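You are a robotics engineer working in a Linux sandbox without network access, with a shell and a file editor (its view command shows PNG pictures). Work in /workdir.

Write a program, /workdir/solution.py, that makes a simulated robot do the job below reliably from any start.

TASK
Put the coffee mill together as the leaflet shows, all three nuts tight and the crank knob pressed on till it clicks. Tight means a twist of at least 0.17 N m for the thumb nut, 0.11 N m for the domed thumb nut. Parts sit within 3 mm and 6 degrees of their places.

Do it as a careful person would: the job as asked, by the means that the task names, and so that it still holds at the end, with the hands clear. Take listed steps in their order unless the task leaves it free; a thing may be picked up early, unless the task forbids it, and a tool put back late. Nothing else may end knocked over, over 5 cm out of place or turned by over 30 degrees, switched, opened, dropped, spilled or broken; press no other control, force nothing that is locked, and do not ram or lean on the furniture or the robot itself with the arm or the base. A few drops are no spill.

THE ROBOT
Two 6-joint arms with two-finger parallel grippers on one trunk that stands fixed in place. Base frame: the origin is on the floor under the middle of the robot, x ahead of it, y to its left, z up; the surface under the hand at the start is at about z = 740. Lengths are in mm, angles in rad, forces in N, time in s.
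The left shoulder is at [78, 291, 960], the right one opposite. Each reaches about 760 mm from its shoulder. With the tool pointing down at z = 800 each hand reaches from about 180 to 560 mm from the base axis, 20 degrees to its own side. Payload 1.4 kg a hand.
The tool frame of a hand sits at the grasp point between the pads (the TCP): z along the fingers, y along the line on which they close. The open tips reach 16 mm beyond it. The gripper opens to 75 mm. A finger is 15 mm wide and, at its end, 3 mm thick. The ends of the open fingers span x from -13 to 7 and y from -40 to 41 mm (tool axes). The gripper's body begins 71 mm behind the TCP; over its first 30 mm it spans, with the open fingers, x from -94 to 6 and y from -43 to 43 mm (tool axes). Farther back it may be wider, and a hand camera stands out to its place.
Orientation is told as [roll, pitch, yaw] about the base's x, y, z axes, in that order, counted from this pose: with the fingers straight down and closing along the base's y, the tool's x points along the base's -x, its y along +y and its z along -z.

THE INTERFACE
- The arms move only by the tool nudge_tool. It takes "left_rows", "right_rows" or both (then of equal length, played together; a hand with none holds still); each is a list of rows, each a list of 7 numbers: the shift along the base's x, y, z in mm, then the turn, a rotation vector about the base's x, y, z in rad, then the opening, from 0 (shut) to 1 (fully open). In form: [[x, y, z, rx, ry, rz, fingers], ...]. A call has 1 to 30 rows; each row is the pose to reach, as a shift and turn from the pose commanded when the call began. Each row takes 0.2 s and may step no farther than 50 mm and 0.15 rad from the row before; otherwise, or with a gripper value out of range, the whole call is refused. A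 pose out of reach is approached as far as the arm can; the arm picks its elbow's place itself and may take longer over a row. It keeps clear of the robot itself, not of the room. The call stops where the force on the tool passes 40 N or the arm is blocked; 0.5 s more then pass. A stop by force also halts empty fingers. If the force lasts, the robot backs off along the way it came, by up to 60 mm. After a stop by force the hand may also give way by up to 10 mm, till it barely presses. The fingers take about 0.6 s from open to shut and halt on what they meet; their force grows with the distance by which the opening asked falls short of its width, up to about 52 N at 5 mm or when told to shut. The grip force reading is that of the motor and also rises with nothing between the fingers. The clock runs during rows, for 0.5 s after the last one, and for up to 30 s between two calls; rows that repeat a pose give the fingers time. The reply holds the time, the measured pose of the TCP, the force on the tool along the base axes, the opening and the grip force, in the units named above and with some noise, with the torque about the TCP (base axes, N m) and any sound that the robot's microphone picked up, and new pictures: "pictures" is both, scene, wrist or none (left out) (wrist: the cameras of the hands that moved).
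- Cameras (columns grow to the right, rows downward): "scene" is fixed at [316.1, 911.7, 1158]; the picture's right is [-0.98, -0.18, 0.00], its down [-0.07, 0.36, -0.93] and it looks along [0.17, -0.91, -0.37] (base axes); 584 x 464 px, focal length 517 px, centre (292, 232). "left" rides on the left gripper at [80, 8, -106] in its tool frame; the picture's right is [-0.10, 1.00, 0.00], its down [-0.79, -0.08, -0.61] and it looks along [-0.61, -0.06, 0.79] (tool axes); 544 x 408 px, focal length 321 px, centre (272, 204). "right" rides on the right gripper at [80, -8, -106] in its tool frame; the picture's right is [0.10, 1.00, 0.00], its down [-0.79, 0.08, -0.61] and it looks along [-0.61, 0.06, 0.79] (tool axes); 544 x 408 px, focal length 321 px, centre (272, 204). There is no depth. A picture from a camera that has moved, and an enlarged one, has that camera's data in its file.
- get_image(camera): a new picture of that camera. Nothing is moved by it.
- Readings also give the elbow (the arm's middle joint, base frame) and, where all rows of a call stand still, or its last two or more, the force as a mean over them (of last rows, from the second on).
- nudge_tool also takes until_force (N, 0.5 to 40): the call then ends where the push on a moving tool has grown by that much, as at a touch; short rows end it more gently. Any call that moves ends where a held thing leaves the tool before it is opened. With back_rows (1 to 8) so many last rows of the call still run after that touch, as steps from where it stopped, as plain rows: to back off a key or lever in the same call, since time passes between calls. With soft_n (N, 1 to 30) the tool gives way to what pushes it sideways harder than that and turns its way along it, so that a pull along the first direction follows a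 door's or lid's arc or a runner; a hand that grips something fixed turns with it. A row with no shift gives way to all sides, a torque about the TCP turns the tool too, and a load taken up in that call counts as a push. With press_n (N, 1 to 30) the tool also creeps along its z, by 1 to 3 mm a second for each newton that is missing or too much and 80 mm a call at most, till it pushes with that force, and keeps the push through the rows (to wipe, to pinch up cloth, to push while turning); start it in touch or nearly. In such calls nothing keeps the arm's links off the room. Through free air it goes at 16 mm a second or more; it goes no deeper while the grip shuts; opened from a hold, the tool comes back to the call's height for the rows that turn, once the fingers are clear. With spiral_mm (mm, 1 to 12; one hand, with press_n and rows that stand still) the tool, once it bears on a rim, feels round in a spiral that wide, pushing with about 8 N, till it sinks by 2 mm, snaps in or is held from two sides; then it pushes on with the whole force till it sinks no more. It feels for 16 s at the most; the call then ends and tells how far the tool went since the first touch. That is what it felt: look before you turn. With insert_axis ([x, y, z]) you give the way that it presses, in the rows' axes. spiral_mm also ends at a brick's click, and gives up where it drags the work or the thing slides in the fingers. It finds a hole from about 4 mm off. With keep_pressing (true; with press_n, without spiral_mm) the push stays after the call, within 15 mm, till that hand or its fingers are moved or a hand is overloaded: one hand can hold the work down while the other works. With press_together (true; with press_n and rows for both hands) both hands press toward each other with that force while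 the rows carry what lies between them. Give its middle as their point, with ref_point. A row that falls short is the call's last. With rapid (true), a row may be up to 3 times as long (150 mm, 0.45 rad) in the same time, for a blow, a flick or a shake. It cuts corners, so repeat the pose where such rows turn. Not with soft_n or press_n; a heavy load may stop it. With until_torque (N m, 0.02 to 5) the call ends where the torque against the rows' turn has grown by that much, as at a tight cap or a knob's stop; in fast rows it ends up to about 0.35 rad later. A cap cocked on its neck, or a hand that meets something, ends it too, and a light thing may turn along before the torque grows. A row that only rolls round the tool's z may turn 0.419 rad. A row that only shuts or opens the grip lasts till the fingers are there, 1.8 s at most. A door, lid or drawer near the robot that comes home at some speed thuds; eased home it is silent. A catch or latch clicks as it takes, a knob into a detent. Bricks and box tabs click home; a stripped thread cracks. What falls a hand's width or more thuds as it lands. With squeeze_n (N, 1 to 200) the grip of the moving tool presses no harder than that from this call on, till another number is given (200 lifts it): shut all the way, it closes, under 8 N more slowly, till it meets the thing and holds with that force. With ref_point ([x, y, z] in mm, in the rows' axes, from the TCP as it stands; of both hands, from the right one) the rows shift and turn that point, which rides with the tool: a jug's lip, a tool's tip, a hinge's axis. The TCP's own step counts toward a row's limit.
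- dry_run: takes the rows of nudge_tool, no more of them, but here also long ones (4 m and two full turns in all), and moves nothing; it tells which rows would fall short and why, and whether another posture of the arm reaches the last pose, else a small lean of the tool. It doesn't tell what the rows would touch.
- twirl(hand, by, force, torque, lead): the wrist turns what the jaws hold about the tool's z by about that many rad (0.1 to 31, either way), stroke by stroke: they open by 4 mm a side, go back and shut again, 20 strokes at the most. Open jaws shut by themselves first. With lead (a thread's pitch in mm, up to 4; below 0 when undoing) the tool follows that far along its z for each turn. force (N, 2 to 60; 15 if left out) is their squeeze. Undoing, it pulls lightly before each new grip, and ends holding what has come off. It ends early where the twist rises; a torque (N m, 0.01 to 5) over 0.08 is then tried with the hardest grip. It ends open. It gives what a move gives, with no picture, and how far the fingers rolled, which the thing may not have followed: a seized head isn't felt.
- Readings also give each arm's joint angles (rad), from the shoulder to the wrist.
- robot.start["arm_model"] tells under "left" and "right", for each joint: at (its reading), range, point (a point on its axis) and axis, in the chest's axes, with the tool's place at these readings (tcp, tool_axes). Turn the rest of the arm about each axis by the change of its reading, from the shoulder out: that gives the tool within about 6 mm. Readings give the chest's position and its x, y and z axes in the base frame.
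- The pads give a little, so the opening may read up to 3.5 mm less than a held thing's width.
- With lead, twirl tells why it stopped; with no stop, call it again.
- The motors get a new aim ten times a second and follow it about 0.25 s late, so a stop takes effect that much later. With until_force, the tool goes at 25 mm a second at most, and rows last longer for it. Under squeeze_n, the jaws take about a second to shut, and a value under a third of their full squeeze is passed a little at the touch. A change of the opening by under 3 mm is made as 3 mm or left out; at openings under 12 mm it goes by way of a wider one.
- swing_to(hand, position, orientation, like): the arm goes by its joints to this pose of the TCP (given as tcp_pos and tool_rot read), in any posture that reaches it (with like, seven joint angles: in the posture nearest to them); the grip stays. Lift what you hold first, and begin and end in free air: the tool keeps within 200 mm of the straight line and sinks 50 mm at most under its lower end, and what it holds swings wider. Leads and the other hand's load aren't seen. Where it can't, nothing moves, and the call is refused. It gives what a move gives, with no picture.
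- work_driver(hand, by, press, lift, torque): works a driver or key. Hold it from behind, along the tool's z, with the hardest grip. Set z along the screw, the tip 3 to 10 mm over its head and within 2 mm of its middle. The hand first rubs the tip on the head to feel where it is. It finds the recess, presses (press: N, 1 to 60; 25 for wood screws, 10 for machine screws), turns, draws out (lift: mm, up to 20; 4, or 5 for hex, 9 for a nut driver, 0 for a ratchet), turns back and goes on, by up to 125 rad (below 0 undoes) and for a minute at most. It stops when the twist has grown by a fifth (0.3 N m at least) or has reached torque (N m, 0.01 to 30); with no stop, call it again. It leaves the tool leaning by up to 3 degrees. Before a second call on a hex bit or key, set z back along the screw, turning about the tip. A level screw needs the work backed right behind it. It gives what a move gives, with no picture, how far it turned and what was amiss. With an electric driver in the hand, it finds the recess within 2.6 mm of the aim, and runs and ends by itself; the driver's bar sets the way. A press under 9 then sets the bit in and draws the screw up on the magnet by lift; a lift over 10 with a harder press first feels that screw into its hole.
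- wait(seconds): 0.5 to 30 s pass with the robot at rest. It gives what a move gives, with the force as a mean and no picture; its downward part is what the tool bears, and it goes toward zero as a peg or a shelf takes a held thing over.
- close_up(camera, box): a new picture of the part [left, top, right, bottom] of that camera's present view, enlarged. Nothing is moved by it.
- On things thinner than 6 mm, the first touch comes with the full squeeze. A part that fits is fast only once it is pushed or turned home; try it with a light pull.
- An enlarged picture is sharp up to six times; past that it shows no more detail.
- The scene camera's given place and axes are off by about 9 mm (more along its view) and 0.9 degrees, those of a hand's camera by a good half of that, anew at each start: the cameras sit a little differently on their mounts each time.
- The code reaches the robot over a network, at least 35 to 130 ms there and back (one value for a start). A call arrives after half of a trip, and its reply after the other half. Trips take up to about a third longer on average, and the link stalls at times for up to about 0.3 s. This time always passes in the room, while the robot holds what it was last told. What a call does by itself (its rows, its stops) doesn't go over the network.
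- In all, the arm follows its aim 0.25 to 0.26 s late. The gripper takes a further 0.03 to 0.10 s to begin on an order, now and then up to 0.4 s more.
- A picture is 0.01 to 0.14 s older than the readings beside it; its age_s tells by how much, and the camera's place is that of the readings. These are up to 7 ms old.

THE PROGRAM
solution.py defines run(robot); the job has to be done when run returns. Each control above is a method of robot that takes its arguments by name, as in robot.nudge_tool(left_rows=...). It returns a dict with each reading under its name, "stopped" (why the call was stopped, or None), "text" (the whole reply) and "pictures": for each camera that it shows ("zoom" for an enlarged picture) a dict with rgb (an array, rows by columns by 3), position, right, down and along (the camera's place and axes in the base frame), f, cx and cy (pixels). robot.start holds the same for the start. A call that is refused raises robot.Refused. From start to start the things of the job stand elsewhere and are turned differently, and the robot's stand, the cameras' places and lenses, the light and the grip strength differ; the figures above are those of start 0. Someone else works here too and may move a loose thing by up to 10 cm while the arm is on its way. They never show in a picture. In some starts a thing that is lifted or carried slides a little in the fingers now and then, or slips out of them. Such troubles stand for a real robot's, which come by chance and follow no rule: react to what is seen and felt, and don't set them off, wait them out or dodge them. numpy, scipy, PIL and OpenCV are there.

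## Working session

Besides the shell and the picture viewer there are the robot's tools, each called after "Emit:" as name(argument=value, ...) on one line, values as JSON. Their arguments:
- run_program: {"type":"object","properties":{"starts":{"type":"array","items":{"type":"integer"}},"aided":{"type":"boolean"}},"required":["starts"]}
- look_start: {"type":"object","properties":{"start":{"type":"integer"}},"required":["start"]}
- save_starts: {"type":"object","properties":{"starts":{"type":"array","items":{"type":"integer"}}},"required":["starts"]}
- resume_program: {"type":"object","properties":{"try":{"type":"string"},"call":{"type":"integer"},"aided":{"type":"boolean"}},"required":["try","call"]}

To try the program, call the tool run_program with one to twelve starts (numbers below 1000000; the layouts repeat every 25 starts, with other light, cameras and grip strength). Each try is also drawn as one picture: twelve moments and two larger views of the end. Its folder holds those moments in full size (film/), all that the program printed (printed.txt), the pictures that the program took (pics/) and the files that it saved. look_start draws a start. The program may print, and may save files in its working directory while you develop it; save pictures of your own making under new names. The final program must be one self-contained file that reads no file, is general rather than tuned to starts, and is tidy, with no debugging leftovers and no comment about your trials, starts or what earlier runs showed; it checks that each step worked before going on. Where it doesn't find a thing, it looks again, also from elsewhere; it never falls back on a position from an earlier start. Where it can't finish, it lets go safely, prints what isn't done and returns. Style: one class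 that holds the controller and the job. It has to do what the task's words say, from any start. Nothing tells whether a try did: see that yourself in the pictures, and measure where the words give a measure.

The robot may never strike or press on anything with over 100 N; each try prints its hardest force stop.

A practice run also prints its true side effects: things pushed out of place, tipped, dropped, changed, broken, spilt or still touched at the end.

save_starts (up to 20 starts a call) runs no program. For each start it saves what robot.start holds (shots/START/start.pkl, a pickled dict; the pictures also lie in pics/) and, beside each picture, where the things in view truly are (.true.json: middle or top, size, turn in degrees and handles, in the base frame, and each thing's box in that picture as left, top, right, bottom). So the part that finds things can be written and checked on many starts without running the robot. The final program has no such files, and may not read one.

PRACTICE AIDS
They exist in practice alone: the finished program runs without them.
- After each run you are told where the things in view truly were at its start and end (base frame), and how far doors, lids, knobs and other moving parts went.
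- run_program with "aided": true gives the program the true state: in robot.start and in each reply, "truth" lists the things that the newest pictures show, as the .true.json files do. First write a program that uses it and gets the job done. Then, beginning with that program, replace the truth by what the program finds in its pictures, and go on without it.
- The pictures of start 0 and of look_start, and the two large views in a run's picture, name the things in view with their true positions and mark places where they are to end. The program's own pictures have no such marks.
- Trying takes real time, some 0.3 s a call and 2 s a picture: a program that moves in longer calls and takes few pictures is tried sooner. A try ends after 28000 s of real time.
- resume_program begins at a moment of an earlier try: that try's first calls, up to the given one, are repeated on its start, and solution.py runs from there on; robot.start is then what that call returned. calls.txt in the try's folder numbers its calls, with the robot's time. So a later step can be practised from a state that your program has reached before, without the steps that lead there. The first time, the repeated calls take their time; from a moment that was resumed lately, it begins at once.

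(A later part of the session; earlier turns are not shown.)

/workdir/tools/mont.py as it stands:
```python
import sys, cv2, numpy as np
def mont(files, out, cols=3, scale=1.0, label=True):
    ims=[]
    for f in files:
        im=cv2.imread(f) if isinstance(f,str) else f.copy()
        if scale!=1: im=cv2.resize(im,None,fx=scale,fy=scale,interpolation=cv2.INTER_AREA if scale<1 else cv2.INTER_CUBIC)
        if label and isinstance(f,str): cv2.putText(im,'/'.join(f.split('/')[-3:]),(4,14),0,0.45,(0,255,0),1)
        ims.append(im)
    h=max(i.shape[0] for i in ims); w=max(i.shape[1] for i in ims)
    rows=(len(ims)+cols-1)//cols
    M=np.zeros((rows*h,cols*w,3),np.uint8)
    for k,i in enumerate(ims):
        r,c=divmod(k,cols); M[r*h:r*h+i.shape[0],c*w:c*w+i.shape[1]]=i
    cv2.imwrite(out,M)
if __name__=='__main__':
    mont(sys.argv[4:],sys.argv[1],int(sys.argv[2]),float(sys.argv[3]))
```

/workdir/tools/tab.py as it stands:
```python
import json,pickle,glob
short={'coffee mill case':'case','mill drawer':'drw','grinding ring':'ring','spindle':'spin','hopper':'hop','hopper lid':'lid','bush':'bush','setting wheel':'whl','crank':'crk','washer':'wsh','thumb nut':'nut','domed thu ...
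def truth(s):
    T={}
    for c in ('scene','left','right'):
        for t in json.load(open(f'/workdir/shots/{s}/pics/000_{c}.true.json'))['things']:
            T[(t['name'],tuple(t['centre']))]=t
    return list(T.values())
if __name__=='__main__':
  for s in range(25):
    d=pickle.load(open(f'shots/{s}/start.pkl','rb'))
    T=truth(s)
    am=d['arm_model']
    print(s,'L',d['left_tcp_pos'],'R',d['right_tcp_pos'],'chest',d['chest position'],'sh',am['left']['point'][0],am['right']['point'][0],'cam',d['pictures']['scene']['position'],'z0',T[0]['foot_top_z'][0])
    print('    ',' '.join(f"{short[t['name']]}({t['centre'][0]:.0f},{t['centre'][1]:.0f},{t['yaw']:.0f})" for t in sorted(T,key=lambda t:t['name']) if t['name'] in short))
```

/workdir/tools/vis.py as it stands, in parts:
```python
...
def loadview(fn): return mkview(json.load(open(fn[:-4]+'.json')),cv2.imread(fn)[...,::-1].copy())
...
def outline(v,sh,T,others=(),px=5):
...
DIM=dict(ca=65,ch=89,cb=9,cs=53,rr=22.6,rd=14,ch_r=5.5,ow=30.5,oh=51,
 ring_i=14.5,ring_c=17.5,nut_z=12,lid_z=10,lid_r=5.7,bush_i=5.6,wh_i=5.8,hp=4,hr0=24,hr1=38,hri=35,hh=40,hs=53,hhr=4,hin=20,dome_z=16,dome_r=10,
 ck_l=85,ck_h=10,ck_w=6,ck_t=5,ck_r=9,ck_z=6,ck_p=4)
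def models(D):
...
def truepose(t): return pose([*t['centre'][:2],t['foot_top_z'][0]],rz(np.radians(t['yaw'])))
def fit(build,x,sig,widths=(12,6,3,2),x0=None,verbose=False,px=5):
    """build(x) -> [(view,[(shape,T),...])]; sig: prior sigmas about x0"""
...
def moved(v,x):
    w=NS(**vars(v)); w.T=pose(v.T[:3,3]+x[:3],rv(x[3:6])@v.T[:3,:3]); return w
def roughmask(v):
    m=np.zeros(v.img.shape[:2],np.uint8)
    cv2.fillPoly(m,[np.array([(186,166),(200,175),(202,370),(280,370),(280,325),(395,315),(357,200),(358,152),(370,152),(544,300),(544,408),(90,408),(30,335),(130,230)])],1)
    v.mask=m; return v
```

```bash
cd /workdir; cat exp/e5.py; cat /tmp/a3.py /tmp/a4.py /tmp/a7.py /tmp/a9.py; mkdir -p old; cp /tmp/a*.py old/; python3 tools/tab.py
```

```text
def run(robot):
    d=JC(robot); rng=np.random.default_rng(2); T={}
    for t in robot.start['truth']: T[(t['name'],tuple(t['centre']))]=t
    things=[t for t in T.values() if 'bamboo' not in t['name']]
    for h,sg in(('left',1),('right',-1)):
        o='left' if h=='right' else 'right'
        d.to(o,[230,-sg*380,980],ori(0,5),step=35)
        A=d.A[h]; n=0; k=0; extra=[]
        while n<22:
            k+=1
            t=things[(k if h=='left' else -k)%len(things)]; c=np.array(t['centre'])
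            az=np.degrees(np.arctan2(c[1]-300*sg,c[0]-60)); far=np.hypot(c[0]-60,c[1]-300*sg)
            R=rv([0,0,np.radians(az)])@ori(0,rng.uniform(-5,35))@R0.T@rv([0,0,np.radians(rng.uniform(-95,95))])@R0
            cam=c-R@np.array([-.45,0,.89])*rng.uniform(270,360); p=cam-R@np.array([80,8,-106.])
            if p[2]<905 or p[2]>1000 or p[0]<170 or p[0]>600 or cam[2]<930 or sg*p[1]<-130 or cam[0]<130: continue
            q=d.q(h); p0,Ra=d.tp(h); w=lg(R@Ra.T); ok=np.linalg.norm(w)<2.4
            for i in range(1,11):
                q,e=A.ik(p0+(p-p0)*i/10,rv(w*i/10)@Ra,q,20); ok&=e<.5 and np.min(np.r_[q-A.rng[:,0],A.rng[:,1]-q])>.05 and q[2]>.45
            if not ok: continue
            r=d.to(h,p,R,pictures='wrist',hold=2,step=35); n+=1
            d.log[-1][2]['aim']=d.aim[h]
            pc=r['pictures'][h]; Rc=np.array([pc['right'],pc['down'],pc['along']]).T; Y=(c-pc['position'])@Rc; u,v=Y[:2]/Y[2]*pc['f']+[272,204]
            w=max(t['size'])*.62*321/Y[2]+16
            d.call('close_up',camera=h,box=[int(max(0,u-w*1.33)),int(max(0,v-w)),int(min(544,u+w*1.33)),int(min(408,v+w))]); d.log[-1][2]['of']=t['name']
    d.save()
import sys,pickle,glob; sys.path.insert(0,'tools')
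from vis import *; from mont import mont; from tab import truth
np.set_printoptions(precision=2,suppress=True,linewidth=170)
M=models(DIM); items=[(M[t['name']],truepose(t)) for t in truth(12) if t['name'] in M]
fs=sorted(glob.glob('runs/005_start12/pics/*left.png'))
out=[];ims=[]
for f in fs:
    v=roughmask(loadview(f))
    x,q=fit(lambda x:[(moved(v,x),items)],np.zeros(6),[10]*3+[.08]*3,(16,12,8,6,3,2),px=4)
    print(f[-12:],x[:3],np.degrees(x[3:]),q.n,round(q.good,2),round(q.rms,2)); out.append((f,x)); ims.append(draw(moved(v,x),items,1.5))
pickle.dump(out,open('/tmp/cams.pkl','wb'))
mont([ims[i] for i in(0,1,2,4)],'viz/m1.png',2)
import sys,pickle,glob; sys.path.insert(0,'tools')
from vis import *; from kin import Arm,J,rpy2R
from scipy.optimize import least_squares
np.set_printoptions(precision=2,suppress=True,linewidth=170)
log=pickle.load(open('runs/005_start12/log.pkl','rb')); cams=pickle.load(open('/tmp/cams.pkl','rb'))
st=log[0][2]; A=Arm(st['arm_model']['left'],st['chest position'])
rs=[(i,r) for i,(n,k,r) in enumerate(log) if 'left' in r['pictures']]
D=[]
for (i,r),(f,x) in zip(rs,cams):
    v=loadview(f); q=np.array(r['left_joint angles'])[J]
    Tt=pose(r['left_tcp_pos'],rpy2R(r['left_tool_rot']))
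    qp=np.array(log[max(i-1,0)][2]['left_joint angles'])[J]
    D.append((q,v.T,moved(v,x).T,inv(Tt)@v.T,np.sign(q-qp)))
Ms=np.array([d[3] for d in D]); print(Ms[:,:3,3].mean(0),Ms[:,:3,3].std(0))
Mn=Ms[3]
qs=[A.ik((d[1]@inv(Mn))[:3,3],(d[1]@inv(Mn))[:3,:3],d[0])[0] for d in D]
def grav(q):
    t,R,P,Ax=A.fk(q,True); pts=[(P[1]+P[2])/2,(P[2]+P[3])/2,P[4],P[5]+R[:,2]*40]; ms=[1.4,1.,.5,.9]; first=[1,2,3,5]
    return np.array([sum(m*Ax[j]@np.cross(p-P[j],[0,0,-9.8e-3]) for p,m,f in zip(pts,ms,first) if f>=j) for j in range(6)])
G=np.array([grav(q) for q in qs]); print(G.mean(0),G.std(0))
def res(x,use):
    out=[]
    for q,d,g in zip(qs,D,G):
        dq=x[:6]+use[0]*x[12:18]*(g-G.mean(0))+use[1]*x[18:24]*d[4]
        T=pose(*A.fk(q+dq))@Mn@pose(x[6:9],rv(x[9:12]))
        E=inv(T)@d[2]
        c=np.array([0,0,280.]) # compare at scene depth
        out.append(np.r_[(app(E,c)-c)/[.3,.3,.5],np.degrees(lg(E[:3,:3]))/[.15,.15,.06]])
    return np.r_[np.ravel(out),x/np.r_[[.03]*6,[4]*3,[.01]*3,[.01]*12]]
for use in[(0,0),(1,0),(0,1),(1,1)]:
    r=least_squares(res,np.zeros(24),args=(use,),loss='soft_l1',x_scale='jac'); x=r.x
    e=r.fun[:-24].reshape(-1,6)*[.3,.3,.5,.15,.15,.06]
    print(use,'off',np.degrees(x[:6]),'mount',x[6:9],np.degrees(x[9:12]),'sag',x[12:18]*1000,'play',x[18:24]*1000,'rms',np.sqrt((e**2).mean(0)))
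print(np.c_[e,[d[4] for d in D]])
import sys,pickle,glob; sys.path.insert(0,'tools')
from vis import *; from mont import mont
np.set_printoptions(precision=2,suppress=True,linewidth=170)
def mount(side):
    s=1 if side=='left' else -1
    al=np.array([-.6092,-.06*s,.7908]); al/=np.linalg.norm(al); r=np.array([-.098*s,.9952,0]); r-=al*(r@al); r/=np.linalg.norm(r)
    return pose([80,8*s,-106],np.array([r,np.cross(al,r),al]).T)
G=[]  # groups sharing a mount
P='runs/006_start1/pics/'; g=[]
for f,op in[('003_right',75),('004_zoom',75),('005_right',50),('007_zoom',50),('008_right',25.1),('009_zoom',25.1),('010_right',0),('011_zoom',0)]:
    v=loadview(P+f+'.png'); v.T=mount('right'); g.append((v,op))
G.append(g)
for s in range(25):
    for h in('left','right'):
        v=loadview(f'shots/{s}/pics/000_{h}.png'); v.T=mount(h); G.append([(v,75)])
W=np.array([(7,2.2,16),(6.5,7,-12),(7.5,23,-49),(7,0,16),(-3,0,15),(-46,1.8,-33)],float)
SEG=[(0,1,12,.03,.9),(1,2,24,.08,.85),(3,4,4,.1,.8),(4,5,24,.06,.9),(0,3,2,.3,.7)]
def pts(W,op,v):
    Ps=[];Ds=[]
    for s in(-1,1):
        X=W*[1,s,1]+[0,s*op/2,0]
        for a,b,n,t0,t1 in SEG:
            if a in(3,4) and s*v.T[1,3]>op/2-6: continue
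            t=np.linspace(t0,t1,n)[:,None]; Ps.append(X[a]+t*(X[b]-X[a])); Ds.append(np.tile(X[b]-X[a],(n,1)))
    return np.concatenate(Ps),np.concatenate(Ds)
X=np.zeros((len(G),6)); sig=np.r_[[3.]*3,[.006]*3]
def obs(g,x,W,w):
    O=[]
    for v,op in g:
        m=moved(v,x); Pp,D=pts(W,op,v); uv=proj(m,Pp); t=proj(m,Pp+D*1e-3)-uv; t/=np.linalg.norm(t,axis=1)[:,None]; n=np.c_[-t[:,1],t[:,0]]
        off,st=search(v,uv,n,int(w*v.f/321)); st[(uv[:,0]<2)|(uv[:,0]>541)|(uv[:,1]<2)|(uv[:,1]>405)]=0
        O.append((uv,n,off*321/v.f,st))
    def now(x,W): return np.concatenate([((proj(moved(v,x),pts(W,op,v)[0])-o[0])*o[1]).sum(1)*321/v.f for (v,op),o in zip(g,O)])
    return now,np.concatenate([o[2] for o in O]),np.concatenate([o[3] for o in O])
W0=W.copy()
for it,w in enumerate((22,16,12,8,5,4,3,3,2,2,2)):
    n=18+6*len(G); H=np.zeros((n,n)); b=np.zeros(n); gs=[]
    for k,g in enumerate(G):
        now,off,st=obs(g,X[k],W,w)
        Jx=np.array([now(X[k]+np.eye(6)[i]*sig[i]*1e-3,W)/1e-3 for i in range(6)]).T
        Jw=np.array([now(X[k],W+np.eye(18)[i].reshape(6,3)*1e-3)/1e-3 for i in range(18)]).T
        d=np.zeros(6)
        for s in np.geomspace(w*.6,max(w*.25,.6),8):
            o,wt=pick(off,st,Jx@d,s); wt=wt/max(s,1)**2; d=np.linalg.solve(Jx.T@(Jx*wt[:,None])+np.eye(6),Jx.T@(wt*o)-X[k]/sig)
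        gs.append((np.abs(o-Jx@d)<.7).mean())
        if it>3 and gs[-1]<.5: wt*=.01
        Jm=np.c_[Jw*(it>3),Jx]; idx=np.r_[0:18,18+6*k:24+6*k]; H[np.ix_(idx,idx)]+=Jm.T@(Jm*wt[:,None]); b[idx]+=Jm.T@(wt*o)
    pr=np.r_[np.full(18,1/2.**2),np.ones(n-18)]; pr[10]=1e4; pr[13]=25
    d=np.linalg.solve(H+np.diag(pr),b-pr*np.r_[(W-W0).ravel(),(X/sig).ravel()]); W=W+d[:18].reshape(6,3); X+=d[18:].reshape(-1,6)*sig
    print(w,np.mean(gs).round(2),np.min(gs).round(2))
print(W); print(np.array(gs)); print(X[1::2].mean(0),X[2::2].mean(0)); print(X.std(0)*[1,1,1,57,57,57]); print(X[0],X[4],X[25])
ims=[]
for k,j in[(0,1),(0,5),(0,7),(25,0)]:
    v,op=G[k][j]; im=v.rgb[...,::-1].copy()
    for p in proj(moved(v,X[k]),pts(W,op,v)[0]): cv2.circle(im,(int(p[0]*16-8),int(p[1]*16-8)),12,(0,255,0),-1,cv2.LINE_AA,4)
    ims.append(im)
mont(ims,'viz/m1.png',2)
import sys,pickle; sys.path.insert(0,'tools')
from vis import *; from mont import mont; from tab import truth,short
M=models(DIM)
for s in range(25): print(s,[(t['name'][:12],*map(int,t['centre'][:2]),int(t['yaw'])) for t in truth(s) if t['name'] not in short], end='; ')
ims=[]
X,Y=np.meshgrid(np.arange(900,100,-2.),np.arange(650,-450,-2.),indexing='ij'); G=np.stack([X,Y,X*0+740],-1)
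for s in (0,1,2,5,8,12,16,20,24):
    items=[(M[t['name']],truepose(t)) for t in truth(s) if t['name'] in M]
    v=loadview(f'shots/{s}/pics/000_scene.png')
    x,q=fit(lambda x:[(moved(v,x),items)],np.zeros(6),[10]*3+[.02]*3,(16,12,8,6,3,2),px=4); v=moved(v,x)
    uv=proj(v,G).astype(np.float32); im=cv2.remap(v.rgb[...,::-1].copy(),uv[...,0],uv[...,1],1)
    for x in range(200,900,100): cv2.line(im,(0,(900-x)//2),(550,(900-x)//2),(0,255,0)); cv2.putText(im,str(x),(0,(900-x)//2),0,.4,(0,255,255))
    for y in range(-400,650,100): cv2.line(im,((650-y)//2,0),((650-y)//2,400),(0,255,0)); cv2.putText(im,str(y),((650-y)//2,395),0,.4,(0,255,255))
    cv2.putText(im,str(s),(5,20),0,.7,(0,0,255),2); ims.append(im)
mont(ims,'viz/m1.png',3)
0 L [289.3, 168.9, 1018.2] R [273.2, -445.5, 991.9] chest [-0.0, 0.0, 960.1] sh [60.0, 300.0, -40.9] [60.0, -300.0, -40.9] cam [ 316.1  911.7 1158. ] z0 740.0
     bush(440,155,-73) case(565,148,-173) crk(350,409,85) knob(300,-71,166) dome(369,-68,-6) ring(458,10,143) hop(544,337,159) lid(353,297,176) drw(289,30,0) whl(389,178,92) spin(569,-71,-82) nut(378,-7,32) nut(690,-98,-8) wsh(518,-78,-82)
1 L [308.7, 121.4, 996.8] R [305.6, -133.5, 995.2] chest [-0.0, -0.1, 959.9] sh [60.0, 300.0, -40.9] [60.0, -300.0, -40.9] cam [ 119.5 -584.3 1128.3] z0 740.0
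     bush(531,-187,178) case(531,86,81) crk(360,231,101) knob(541,-49,37) dome(413,185,0) ring(437,-56,104) hop(608,293,-166) lid(441,258,89) drw(371,74,1) whl(456,-169,76) spin(680,-116,-100) nut(349,-121,128) nut(674,27,58) wsh(629,-107,-100)
2 L [315.2, 117.4, 995.6] R [276.6, -186.1, 1016.4] chest [0.1, 0.0, 960.1] sh [60.0, 300.0, -40.9] [60.0, -300.0, -40.9] cam [ 260.5 -696.3 1226.3] z0 740.0
     bush(633,-200,1) case(456,35,-8) crk(238,225,-81) knob(427,-107,-125) dome(235,59,-153) ring(307,-54,-30) hop(510,316,-123) lid(358,220,-2) drw(317,74,5) whl(581,22,-69) spin(541,-114,-94) nut(371,-96,5) nut(569,-45,47) wsh(490,-110,-94)
3 L [336.3, 255.3, 995.5] R [296.4, -401.7, 990.8] chest [-0.1, -0.0, 960.1] sh [60.0, 300.0, -40.9] [60.0, -300.0, -40.9] cam [ 138.6  884.  1290.9] z0 740.0
     bush(263,396,161) case(530,188,26) crk(306,323,-95) knob(300,0,52) dome(397,18,-33) ring(610,7,34) hop(514,369,2) lid(388,354,-91) drw(338,198,-102) whl(319,101,164) spin(516,-33,-114) nut(301,-136,-146) nut(714,-86,36) wsh(468,-11,-114)
4 L [250.1, 104.5, 1023.5] R [306.1, -132.1, 995.3] chest [-0.1, 0.0, 960.0] sh [60.0, 300.0, -40.9] [60.0, -300.0, -40.9] cam [ -83.2  893.2 1180.9] z0 740.0
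     case(455,105,155) crk(201,299,-131) knob(438,-44,147) dome(574,-193,-174) ring(213,-110,-44) hop(463,317,109) lid(317,279,-83) drw(233,53,173) whl(285,182,-36) spin(362,-66,-64) nut(520,-61,19) nut(307,122,123) wsh(315,-89,-64)
5 L [331.8, 214.0, 994.1] R [266.1, -57.0, 994.3] chest [-0.1, -0.2, 960.2] sh [60.0, 300.0, -40.9] [60.0, -300.0, -40.9] cam [  14.4  820.8 1115.3] z0 740.0
     bush(408,294,-22) case(576,189,-91) crk(370,366,-147) knob(353,-106,56) dome(579,-41,-151) ring(365,46,22) hop(637,348,-3) lid(499,331,-81) drw(408,165,-155) whl(454,-29,-161) spin(527,42,-87) nut(376,-16,-8) nut(634,-88,157) wsh(475,39,-87)
6 L [267.0, 57.0, 995.9] R [300.7, -255.3, 994.0] chest [0.0, -0.0, 959.9] sh [60.0, 300.0, -40.9] [60.0, -300.0, -40.9] cam [ 118.7  744.3 1255.3] z0 740.0
     bush(280,-45,-95) case(424,48,-99) crk(255,224,-108) knob(279,-188,19) dome(340,-201,164) ring(364,-97,-122) hop(499,235,103) lid(350,195,-172) drw(282,70,1) whl(549,-71,52) spin(481,-217,-74) nut(251,-290,-105) nut(452,-69,134) wsh(431,-231,-74)
7 L [310.0, 118.8, 996.0] R [308.3, -122.0, 995.7] chest [0.1, -0.0, 960.0] sh [60.0, 300.0, -40.9] [60.0, -300.0, -40.9] cam [ 105.6 1111.7 1243. ] z0 740.0
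     bush(393,-46,-121) case(510,56,-103) crk(261,264,-86) knob(397,-112,-3) dome(387,133,-134) ring(323,-171,58) hop(495,234,92) lid(351,254,-144) drw(308,51,3) whl(380,7,180) spin(535,-157,-77) nut(258,-157,174) nut(479,-88,8) wsh(484,-169,-77)
8 L [257.8, 89.8, 995.1] R [310.6, -117.7, 994.7] chest [-0.0, -0.0, 959.8] sh [60.0, 300.0, -40.9] [60.0, -300.0, -40.9] cam [  54.5  769.3 1255.9] z0 740.0
     case(479,80,-94) crk(296,301,-101) knob(336,206,160) dome(515,-152,15) ring(416,-49,-160) hop(563,370,52) lid(400,300,-177) drw(318,94,-144) whl(306,-75,10) spin(610,-76,-78) nut(559,193,-34) nut(633,14,1) wsh(559,-87,-78)
9 L [296.1, 150.9, 994.6] R [291.4, -159.2, 993.8] chest [0.0, -0.1, 960.0] sh [60.0, 300.0, -40.9] [60.0, -300.0, -40.9] cam [   9.7 -949.  1189.9] z0 740.0
     bush(321,-74,145) case(480,124,-91) crk(461,365,95) knob(331,-143,97) dome(618,21,-75) ring(390,2,-173) hop(578,280,2) lid(366,281,-109) drw(336,138,3) whl(395,-88,-99) spin(615,-95,-68) nut(484,-127,-135) nut(620,-29,-36) wsh(567,-114,-68)
10 L [292.5, 156.2, 996.1] R [304.2, -137.1, 994.2] chest [-0.0, 0.1, 960.0] sh [60.0, 300.0, -40.9] [60.0, -300.0, -40.9] cam [ 135.8 -638.3 1125.8] z0 740.0
     bush(449,-116,105) case(491,124,-91) crk(274,318,75) knob(293,-160,27) dome(364,-74,25) ring(614,131,173) hop(584,277,-88) lid(378,323,6) drw(362,89,177) whl(555,-86,-132) spin(487,-54,-88) nut(358,-128,101) nut(559,-22,136) wsh(435,-56,-88)
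11 L [303.3, 139.8, 995.6] R [310.9, -118.7, 994.6] chest [0.1, -0.0, 959.8] sh [60.0, 300.0, -40.9] [60.0, -300.0, -40.9] cam [ 185.1  771.9 1193.1] z0 740.0
     bush(556,23,-17) case(429,78,-91) crk(253,250,-72) knob(577,-96,59) dome(552,91,29) ring(322,-50,-121) hop(521,248,73) lid(364,225,-142) drw(263,79,-1) whl(371,-189,132) spin(491,-157,-70) nut(524,-42,131) nut(256,-38,-168) wsh(443,-175,-70)
12 L [289.7, 166.2, 994.5] R [311.7, -116.9, 995.0] chest [-0.0, -0.1, 960.1] sh [60.0, 300.0, -40.9] [60.0, -300.0, -40.9] cam [ 165.3  754.1 1414.6] z0 740.0
     bush(411,-48,-63) case(368,153,-92) crk(210,349,133) knob(396,8,-94) dome(520,195,-66) ring(497,40,4) hop(463,310,-93) lid(313,361,85) drw(215,182,-20) whl(242,-16,65) spin(523,-52,-96) nut(326,-104,-32) nut(484,94,14) wsh(472,-47,-96)
13 L [304.1, 138.2, 995.3] R [305.8, -127.6, 995.6] chest [-0.0, -0.0, 960.2] sh [60.0, 300.0, -40.9] [60.0, -300.0, -40.9] cam [ 170.  -644.1 1079.9] z0 740.0
     bush(269,-47,103) case(395,188,-5) crk(200,371,-82) knob(207,-144,-101) dome(434,-34,60) ring(439,34,56) hop(472,382,-4) lid(290,334,-3) drw(219,123,32) whl(380,-105,-116) spin(505,-137,-96) nut(288,-4,-45) nut(377,29,-87) wsh(454,-132,-96)
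14 L [283.2, 428.8, 991.3] R [325.9, -220.6, 994.4] chest [-0.1, -0.0, 960.1] sh [60.0, 300.0, -40.9] [60.0, -300.0, -40.9] cam [  -5.2 -764.8 1106.2] z0 740.0
     bush(264,-75,-175) case(423,63,-89) crk(242,180,-102) knob(414,-102,27) dome(633,-231,-29) ring(320,-153,-42) hop(515,312,111) lid(355,221,-71) drw(265,35,-173) whl(544,27,0) spin(584,-134,-87) nut(407,-196,-57) nut(587,188,-77) wsh(532,-137,-87)
15 L [280.1, 181.0, 1032.0] R [263.6, -65.4, 994.2] chest [-0.1, -0.0, 959.9] sh [60.0, 300.0, -40.9] [60.0, -300.0, -40.9] cam [ 124.3 -509.4 1149.6] z0 740.0
     bush(563,85,85) case(403,215,-95) crk(233,494,94) knob(478,75,-169) dome(227,63,-16) ring(530,189,108) hop(543,479,-166) lid(304,375,-161) drw(371,45,80) whl(254,221,-103) spin(540,-4,-69) nut(572,265,134) nut(287,130,139) wsh(492,-23,-69)
16 L [312.9, 115.6, 997.0] R [259.9, -463.7, 993.6] chest [-0.1, 0.1, 960.0] sh [60.0, 300.0, -40.9] [60.0, -300.0, -40.9] cam [1.0000e+00 7.1660e+02 1.2601e+03] z0 740.0
     bush(336,136,176) case(491,34,111) crk(246,207,-71) knob(340,-148,97) dome(321,-2,-81) ring(330,81,108) hop(519,295,-49) lid(342,240,-114) drw(244,48,-7) whl(459,-203,-93) spin(517,-126,-100) nut(586,-96,7) nut(571,-184,-110) wsh(466,-116,-100)
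17 L [254.6, 92.2, 997.3] R [266.4, -456.9, 991.0] chest [0.1, 0.2, 960.1] sh [60.0, 300.0, -40.9] [60.0, -300.0, -40.9] cam [ 217.4  766.6 1290.5] z0 740.0
     bush(274,158,30) case(446,89,5) crk(250,261,-94) knob(447,-150,30) dome(376,-169,-71) ring(522,-149,-98) hop(509,284,-69) lid(358,290,117) drw(290,0,24) whl(568,50,102) spin(517,-51,-85) nut(582,-59,29) nut(387,-39,117)
18 L [271.0, 28.5, 997.0] R [312.3, -240.7, 995.0] chest [0.2, 0.3, 960.0] sh [60.0, 300.0, -40.9] [60.0, -300.0, -40.9] cam [ 193.5 -721.5 1169.8] z0 740.0
     bush(530,-136,-99) case(503,21,166) crk(438,210,-89) knob(278,-243,-118) dome(598,-127,59) ring(413,-118,-114) hop(551,200,-91) lid(348,188,63) drw(314,4,-7) whl(347,-242,-39) spin(517,-219,-83) nut(352,-104,-103) nut(338,-167,-173) wsh(465,-226,-83)
19 L [259.0, 91.9, 994.8] R [288.0, -167.3, 994.7] chest [-0.3, -0.0, 959.9] sh [60.0, 300.0, -40.9] [60.0, -300.0, -40.9] cam [ 139.7 -758.5 1118. ] z0 740.0
     bush(409,-29,-48) case(490,95,168) crk(276,315,10) knob(253,-276,-20) dome(451,-199,124) ring(311,13,105) hop(491,263,1) lid(308,233,-91) drw(286,106,86) whl(334,-138,159) spin(541,-127,-99) nut(550,-44,36) nut(454,-61,-30) wsh(489,-120,-99)
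20 L [263.1, 74.8, 996.2] R [282.6, -177.5, 993.4] chest [-0.0, 0.1, 959.8] sh [60.0, 300.0, -40.9] [60.0, -300.0, -40.9] cam [ 168.2 -757.1 1217.1] z0 740.0
     bush(215,-156,-168) case(385,65,-90) crk(240,263,89) knob(206,-207,108) dome(203,-109,128) ring(284,-79,-26) hop(477,266,1) lid(323,215,-23) drw(229,68,-170) whl(328,-186,-161) spin(452,-96,-107) nut(503,-195,-96) nut(489,107,-102) wsh(403,-80,-107)
21 L [297.6, 156.2, 994.6] R [259.5, -78.2, 994.6] chest [0.0, -0.2, 960.1] sh [60.0, 300.0, -40.9] [60.0, -300.0, -40.9] cam [ 268.   962.1 1145.5] z0 740.0
     bush(321,59,-94) case(485,165,-90) crk(294,312,100) knob(431,-68,-16) dome(395,50,73) ring(612,108,-59) hop(554,359,-45) lid(397,366,-68) drw(326,191,84) whl(385,-6,80) spin(591,-65,-70) nut(291,4,106) nut(597,167,6) wsh(542,-83,-70)
22 L [249.1, 113.2, 1019.8] R [262.9, -64.9, 996.0] chest [-0.2, -0.1, 960.0] sh [60.0, 300.0, -40.9] [60.0, -300.0, -40.9] cam [  31.2  941.3 1188.9] z0 740.0
     bush(404,-90,124) case(466,155,-15) crk(305,435,-119) knob(235,-55,-116) dome(487,10,-14) ring(308,136,-112) hop(477,338,-80) lid(312,312,-91) drw(200,316,-170) whl(221,43,-62) spin(404,2,-99) nut(554,-120,-169) wsh(353,10,-99)
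23 L [319.4, 230.0, 994.2] R [267.7, -46.1, 994.4] chest [0.0, 0.1, 960.0] sh [60.0, 300.0, -40.9] [60.0, -300.0, -40.9] cam [ 160.4 -566.2 1207.1] z0 740.0
     bush(216,375,147) case(421,172,-95) crk(264,383,-84) knob(245,63,75) dome(273,134,-163) ring(351,11,37) hop(514,387,-47) lid(352,394,113) drw(285,230,-5) whl(579,254,-12) spin(566,-36,-108) nut(492,62,-127) nut(421,51,-158) wsh(517,-20,-108)
24 L [311.1, 115.3, 995.2] R [322.4, -227.2, 994.3] chest [0.0, 0.2, 960.0] sh [60.0, 300.0, -40.9] [60.0, -300.0, -40.9] cam [ -70.9  745.2 1225.6] z0 740.0
     bush(335,-50,-14) case(435,65,-90) crk(254,220,-44) knob(285,125,172) dome(578,-196,129) ring(463,-102,-102) hop(524,281,-145) lid(367,210,-173) drw(566,65,-169) whl(326,63,174) spin(583,-129,-88) nut(326,-129,-115) nut(399,-95,-89) wsh(531,-130,-88)
```

View /workdir/start0/pics/000_scene.png

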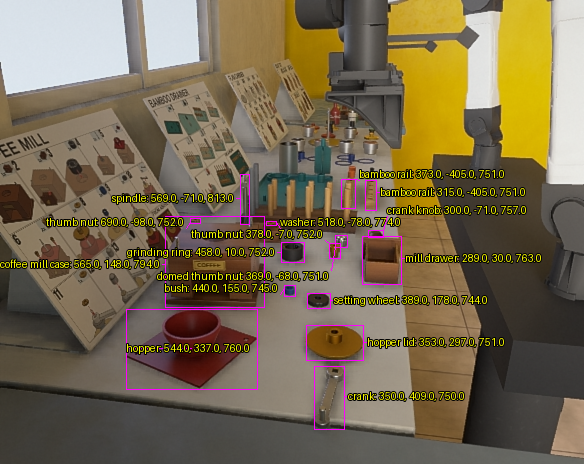

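```bash
cd /workdir; ls runs/009_start2/pics | head -20; python3 - <<'E'
import sys,glob; sys.path.insert(0,'tools')
from mont import mont
fs=sorted(glob.glob('runs/009_start2/pics/*zoom.png'))
print(len(fs))
mont(fs[:24],'viz/m1.png',6,0.55)
E
```

```text
000_left.json
000_left.png
000_right.json
000_right.png
000_scene.json
000_scene.png
002_left.json
002_left.png
004_zoom.json
004_zoom.png
005_left.json
005_left.png
006_zoom.json
006_zoom.png
007_left.json
007_left.png
009_zoom.json
009_zoom.png
010_left.json
010_left.png
44
```

View /workdir/viz/m1.png

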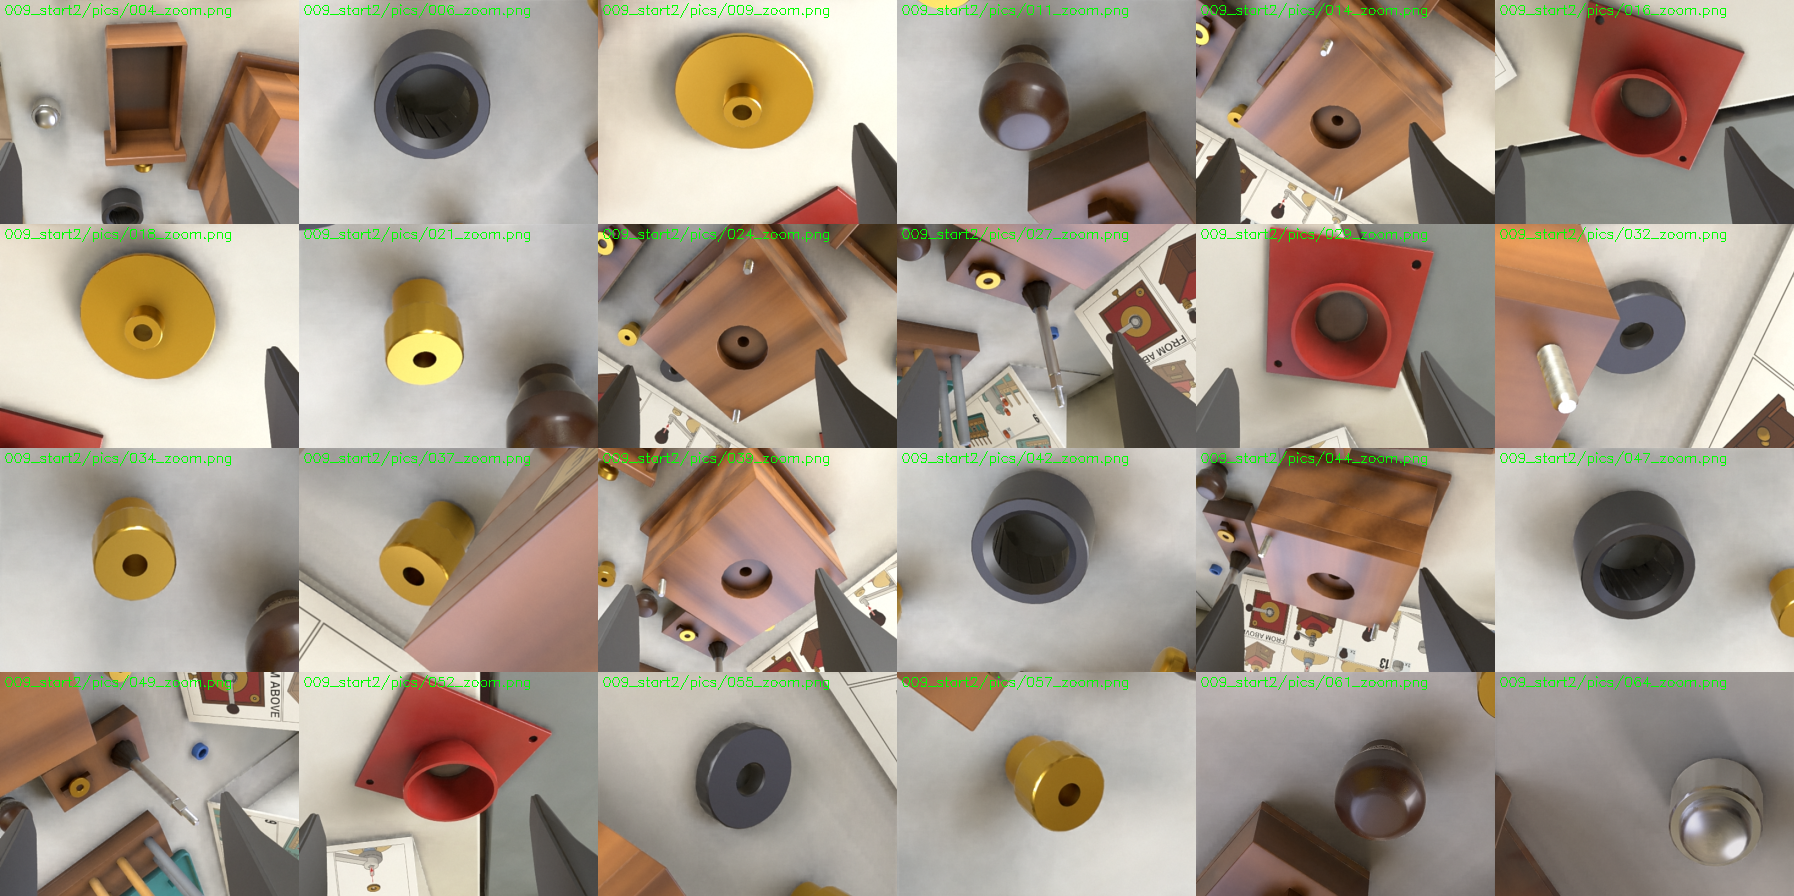

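```bash
cd /workdir; cat > old/b1.py <<'E'
import sys,pickle,glob; sys.path.insert(0,'tools')
from vis import *; from mont import mont; from tab import truth
from kin import Arm,J,rpy2R
from scipy.optimize import least_squares
np.set_printoptions(precision=2,suppress=True,linewidth=170)
M=models(DIM)
def field(v):
    gx=cv2.Sobel(v.img,cv2.CV_32F,1,0)/8; gy=cv2.Sobel(v.img,cv2.CV_32F,0,1)/8
    a=(gx*gx-gy*gy).sum(2); b=(2*gx*gy).sum(2); m=np.hypot(a,b); k=1/(m+16)
    return cv2.GaussianBlur(np.dstack([a*k,b*k]),(0,0),1.2)
def coarse(v,items,W=44):
    F=field(v); uv=[];n=[]
    for b,(sh,T) in enumerate(items):
        P,u,nn=outline(v,sh,T,items[:b]+items[b+1:],3); uv.append(u); n.append(nn)
    uv=np.concatenate(uv); n=np.concatenate(n); best=(-1,)
    Fp=cv2.copyMakeBorder(F,W,W,W,W,cv2.BORDER_CONSTANT)
    for a in np.radians(np.arange(-6,6.1,1.)):
        R=np.array([[np.cos(a),-np.sin(a)],[np.sin(a),np.cos(a)]]); u=((uv-v.c)@R.T+v.c).astype(int); m=n@R.T
        ok=(u[:,0]>=0)&(u[:,0]<544)&(u[:,1]>=0)&(u[:,1]<408); t=np.zeros((408,544,2),np.float32)
        t[u[ok,1],u[ok,0]]=np.c_[m[ok,0]**2-m[ok,1]**2,2*m[ok,0]*m[ok,1]]
        s=cv2.matchTemplate(Fp,t,cv2.TM_CCORR); _,mx,_,loc=cv2.minMaxLoc(s)
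        if mx>best[0]: best=(mx,a,loc[0]-W,loc[1]-W)
    _,a,du,dv=best
    return np.r_[0,0,0,v.T[:3,:3]@np.array([dv/v.f,-du/v.f,-a])]
out={}
for s in(2,6):
    items=[(M[t['name']],truepose(t)) for t in truth(s) if t['name'] in M]
    log=pickle.load(open(f'runs/009_start{s}/log.pkl','rb')); st=log[0][2]
    zs=sorted(glob.glob(f'runs/009_start{s}/pics/*zoom.png')); zi=0
    for h in('left','right'):
        fs=sorted(glob.glob(f'runs/009_start{s}/pics/*{h}.png'))[1:]
        rs=[(i,r) for i,(n,k,r) in enumerate(log) if 'aim' in r and h in r['pictures']]
        assert len(fs)==len(rs)
        D=[]
        for f,(i,r) in zip(fs,rs):
            v=loadview(f)
            roughmask(v)
            if h=='right': v.mask=v.mask[:,::-1].copy()
            x=coarse(v,items)
            x,q=fit(lambda x:[(moved(v,x),items)],x,[14]*3+[.08]*3,(10,8,6,4,3,2),px=4,x0=np.zeros(6))
            print(s,h,f[-14:],x[:3],np.degrees(x[3:]),q.n,round(q.good,2),round(q.rms,2),log[i+1][2]['of'])
            D.append(dict(f=f,z=zs[zi],of=log[i+1][2]['of'],r=r,T0=v.T,T=moved(v,x).T,q=q)); zi+=1
        out[s,h]=(st,D)
pickle.dump(out,open('old/cams9.pkl','wb'))
E
time python3 old/b1.py
```

```text
2 left s/002_left.png [6.51 0.09 3.25] [-0.1  -0.3  -1.07] 950 0.73 0.59 mill drawer
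2 left s/005_left.png [ 6.58 -1.92  0.31] [ 0.71 -0.96 -0.99] 791 0.75 0.57 grinding ring
2 left s/007_left.png [-1.21  2.08  3.42] [ 1.45 -0.72 -1.18] 985 0.69 0.62 hopper lid
2 left s/010_left.png [4.28 3.16 0.14] [ 0.92 -1.28 -0.91] 581 0.81 0.59 crank knob
2 left s/012_left.png [-3.16  2.09 -1.66] [ 1.63 -0.9  -1.57] 1143 0.76 0.54 coffee mill case
2 left s/015_left.png [-5.77  5.08  3.39] [ 0.48 -0.03 -1.53] 346 0.75 0.66 hopper
2 left s/017_left.png [-3.42  1.81 -1.17] [ 1.48 -0.17 -0.93] 698 0.77 0.64 hopper lid
2 left s/019_left.png [4.77 2.54 1.93] [ 0.75 -1.16 -0.88] 620 0.73 0.58 thumb nut
2 left s/022_left.png [-6.23  1.71 -1.4 ] [ 1.52 -1.15 -1.58] 1217 0.79 0.53 coffee mill case
2 left s/025_left.png [ 4.14  3.45 -0.32] [ 0.73 -1.23 -1.66] 428 0.75 0.5 spindle
2 left s/028_left.png [-0.39  2.56 -0.19] [-0.05 -1.97 -0.88] 701 0.74 0.58 hopper
2 left s/030_left.png [5.46 1.27 2.69] [ 0.32 -0.65 -1.42] 756 0.76 0.55 setting wheel
2 left s/033_left.png [ 5.5  -2.16 -0.13] [ 0.31 -1.07 -1.56] 445 0.83 0.57 thumb nut
2 left s/035_left.png [-4.3   4.72 -1.69] [ 1.68 -0.51 -1.17] 806 0.74 0.55 thumb nut
2 left s/038_left.png [4.57 2.02 2.11] [ 0.3  -0.98 -1.29] 1022 0.78 0.59 coffee mill case
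2 left s/040_left.png [ 0.09  6.69 -0.56] [ 1.16 -0.63 -1.39] 889 0.77 0.6 grinding ring
2 left s/043_left.png [ 1.05  7.46 -0.94] [ 1.32 -1.05 -1.33] 984 0.75 0.66 coffee mill case
2 left s/045_left.png [ 3.   -0.26  2.83] [-0.04 -0.86 -1.15] 803 0.7 0.6 grinding ring
2 left s/048_left.png [ 1.3  -2.69  4.4 ] [ 0.6  -0.76 -1.57] 605 0.78 0.66 spindle
2 left s/050_left.png [2.6  1.47 2.08] [ 1.18 -0.83 -1.44] 571 0.77 0.57 hopper
2 left s/053_left.png [ 1.   -0.69  3.95] [ 0.57 -0.06 -1.15] 673 0.74 0.6 setting wheel
2 left s/056_left.png [ 2.17 -2.66  4.64] [ 0.46 -0.12 -1.44] 747 0.78 0.58 thumb nut
2 right /060_right.png [13.97  1.21  0.69] [-3.46  0.2   2.78] 1070 0.8 0.54 crank knob
2 right /062_right.png [11.21  2.71 -3.13] [-3.78 -2.29  2.77] 1016 0.82 0.61 domed thumb nut
2 right /065_right.png [-6.33  7.17 -6.13] [-4.04 -1.48  1.88] 852 0.74 0.59 hopper lid
2 right /067_right.png [-2.5   6.51  7.65] [-3.67 -0.32  2.07] 1043 0.61 0.61 crank knob
2 right /070_right.png [11.7   6.17 -4.15] [-3.2  -1.58  3.  ] 1154 0.8 0.53 mill drawer
2 right /072_right.png [  9.13  -3.27 -10.39] [-4.49 -0.86  2.6 ] 761 0.86 0.57 coffee mill case
2 right /075_right.png [ 7.91 -4.8  -6.6 ] [-4.34  0.18  2.33] 597 0.81 0.51 washer
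2 right /077_right.png [ 5.53 13.14 -2.47] [-1.85  1.33  2.33] 559 0.73 0.6 bush
2 right /080_right.png [3.74 8.74 0.03] [-3.87 -1.85  2.41] 670 0.78 0.6 hopper lid
2 right /082_right.png [8.21 6.65 0.87] [-3.2  -0.06  2.25] 787 0.81 0.56 spindle
2 right /085_right.png [-2.65  6.17 -3.9 ] [-3.92 -1.2   1.89] 1154 0.81 0.56 mill drawer
2 right /087_right.png [10.48  1.19 -4.94] [-4.2  -1.09  2.87] 1263 0.8 0.58 coffee mill case
2 right /090_right.png [13.42  4.13 -2.7 ] [-3.06 -0.01  3.25] 1091 0.79 0.54 crank knob
2 right /092_right.png [6.53 3.19 2.2 ] [-3.99 -1.97  1.69] 915 0.85 0.59 domed thumb nut
2 right /094_right.png [ 7.9  -4.75 -7.81] [-4.34 -0.2   2.16] 584 0.81 0.52 thumb nut
2 right /097_right.png [ 2.08  8.64 -1.06] [-2.96  0.25  2.51] 1013 0.85 0.6 thumb nut
2 right /099_right.png [10.18  1.75  0.07] [-3.87  0.11  2.4 ] 679 0.82 0.5 spindle
2 right /102_right.png [6.39 7.17 1.4 ] [-3.69 -0.82  1.93] 1459 0.82 0.57 coffee mill case
2 right /104_right.png [ 0.75 10.43 -2.28] [-2.96  0.28  2.12] 1107 0.83 0.59 crank knob
2 right /106_right.png [-0.81 12.21 -1.72] [-2.54  0.69  2.31] 969 0.83 0.53 washer
2 right /108_right.png [ 9.71 -3.78 -5.07] [-4.01  0.12  2.19] 544 0.84 0.49 spindle
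2 right /111_right.png [6.14 7.85 0.73] [-3.35 -0.43  2.53] 1106 0.83 0.57 grinding ring
6 left s/002_left.png [ -1.45  -5.29 -11.42] [-0.15 -1.21 -1.41] 1129 0.78 0.56 mill drawer
6 left s/005_left.png [  0.22   0.77 -11.19] [ 0.36 -1.12 -1.64] 1319 0.79 0.61 hopper lid
6 left s/008_left.png [  3.69   5.97 -15.14] [-3.64 -0.81 -1.56] 362 0.55 0.65 crank knob
6 left s/010_left.png [ -3.14   0.35 -11.88] [ 0.33 -1.07 -1.49] 1122 0.81 0.55 coffee mill case
6 left s/013_left.png [-0.08  4.58 -7.46] [-0.1  -0.38 -1.38] 497 0.87 0.56 hopper
6 left s/015_left.png [ -4.9    4.57 -11.37] [-0.03 -1.31 -1.53] 893 0.77 0.58 hopper lid
6 left s/017_left.png [ -3.56   1.88 -13.23] [ 0.1  -1.29 -1.21] 1157 0.86 0.59 coffee mill case
6 left s/020_left.png [ 5.09 -7.   -6.32] [ 1.33 -1.28 -0.98] 263 0.8 0.52 spindle
6 left s/023_left.png [  3.54  10.48 -15.03] [-2.24 -0.89 -1.25] 876 0.74 0.53 hopper
6 left s/025_left.png [ 2.17 -4.67 -8.65] [ 0.26 -1.27 -1.24] 590 0.86 0.49 setting wheel
6 left s/028_left.png [  0.42   1.13 -12.24] [ 0.52 -1.18 -1.28] 1059 0.84 0.59 thumb nut
6 left s/031_left.png [  0.07  -3.5  -11.41] [ 0.05 -1.13 -1.45] 1193 0.82 0.57 coffee mill case
6 left s/033_left.png [  0.2    2.23 -13.37] [ 0.09 -0.54 -1.42] 966 0.87 0.54 grinding ring
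6 left s/036_left.png [ -0.16   1.33 -15.14] [-0.36 -0.7  -1.05] 954 0.86 0.51 bush
6 left s/038_left.png [  1.15  -2.04 -13.11] [ 0.38 -1.08 -1.28] 584 0.9 0.53 thumb nut
6 left s/041_left.png [ 4.25  0.74 -7.73] [ 0.55 -0.84 -1.8 ] 1205 0.76 0.57 coffee mill case
6 left s/043_left.png [  0.05  -5.56 -11.  ] [ 0.   -1.17 -1.14] 747 0.85 0.52 grinding ring
6 left s/046_left.png [-1.33 -4.   -3.2 ] [ 0.56 -1.74 -1.71] 400 0.65 0.6 spindle
6 left s/048_left.png [  3.54   1.93 -10.03] [ 0.48 -1.35 -1.64] 825 0.79 0.55 hopper
6 left s/051_left.png [-6.78 -2.88 -2.72] [-0.41 -1.91 -0.71] 751 0.75 0.6 bush
6 left s/054_left.png [-1.49 -6.62 -4.88] [ 0.39 -1.49 -1.15] 794 0.82 0.51 setting wheel
6 left s/056_left.png [  2.36  -2.   -12.71] [ 0.09 -1.17 -1.21] 676 0.9 0.51 thumb nut
6 right /060_right.png [-2.87  4.75 -1.54] [ 1.62  1.46 -2.14] 792 0.69 0.65 crank knob
6 right /063_right.png [ -3.91  -6.3  -16.21] [ 1.88  2.07 -0.35] 785 0.73 0.61 bush
6 right /066_right.png [-5.56  1.39 -6.19] [ 1.28  1.37 -2.04] 969 0.73 0.63 grinding ring
6 right /068_right.png [-6.63  0.24 -7.14] [-0.12  2.05 -2.12] 1212 0.68 0.63 mill drawer
6 right /071_right.png [ -6.39  -8.87 -15.12] [ 1.32  2.16 -1.19] 1019 0.77 0.61 coffee mill case
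6 right /073_right.png [-3.34  4.31 -5.48] [ 1.    1.26 -2.29] 1058 0.73 0.62 grinding ring
6 right /076_right.png [ -4.46 -12.73 -12.32] [ 1.03  2.05 -2.15] 1201 0.77 0.6 coffee mill case
6 right /078_right.png [-12.35   0.14 -10.02] [ 2.58 -0.02 -2.37] 692 0.74 0.62 washer
6 right /081_right.png [ -7.37  -8.32 -12.24] [ 2.25  1.41 -1.62] 918 0.75 0.65 setting wheel
6 right /083_right.png [ -3.05   3.35 -10.96] [ 2.59  1.07 -0.42] 671 0.73 0.65 spindle
6 right /085_right.png [ -5.08  -5.43 -13.28] [ 2.08  1.82 -1.07] 965 0.76 0.61 grinding ring
6 right /088_right.png [-0.77  2.41 -2.53] [-0.48  2.21 -1.95] 1393 0.71 0.64 mill drawer
6 right /090_right.png [ -8.01  -6.84 -11.3 ] [ 1.83  1.65 -1.67] 963 0.75 0.62 thumb nut
6 right /093_right.png [ 1.53  8.3  -1.59] [ 2.    0.86 -0.86] 629 0.7 0.58 washer
6 right /095_right.png [ 1.09  8.19 -2.43] [ 2.11  0.98 -1.31] 503 0.76 0.56 spindle
6 right /098_right.png [-7.58 -3.43 -7.72] [ 0.11  2.23 -1.75] 984 0.74 0.61 mill drawer
6 right /100_right.png [ -6.84  -6.25 -13.61] [ 1.5   1.97 -0.96] 989 0.78 0.61 coffee mill case
6 right /102_right.png [-10.09  -1.31  -9.51] [ 2.85 -0.28 -1.8 ] 477 0.71 0.65 thumb nut
6 right /105_right.png [ -3.91 -11.75 -13.03] [ 1.42  2.68 -1.6 ] 645 0.69 0.6 bush
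6 right /107_right.png [-8.59  2.89 -8.03] [ 2.6   0.39 -1.75] 857 0.77 0.66 spindle
6 right /109_right.png [7.7  0.2  1.82] [ 0.8   2.53 -1.22] 895 0.79 0.6 grinding ring
6 right /112_right.png [ 9.28  3.97 -2.94] [ 0.23  1.55 -2.28] 480 0.79 0.63 crank knob
real	0m43.802s
user	0m43.242s
sys	0m0.613s
```

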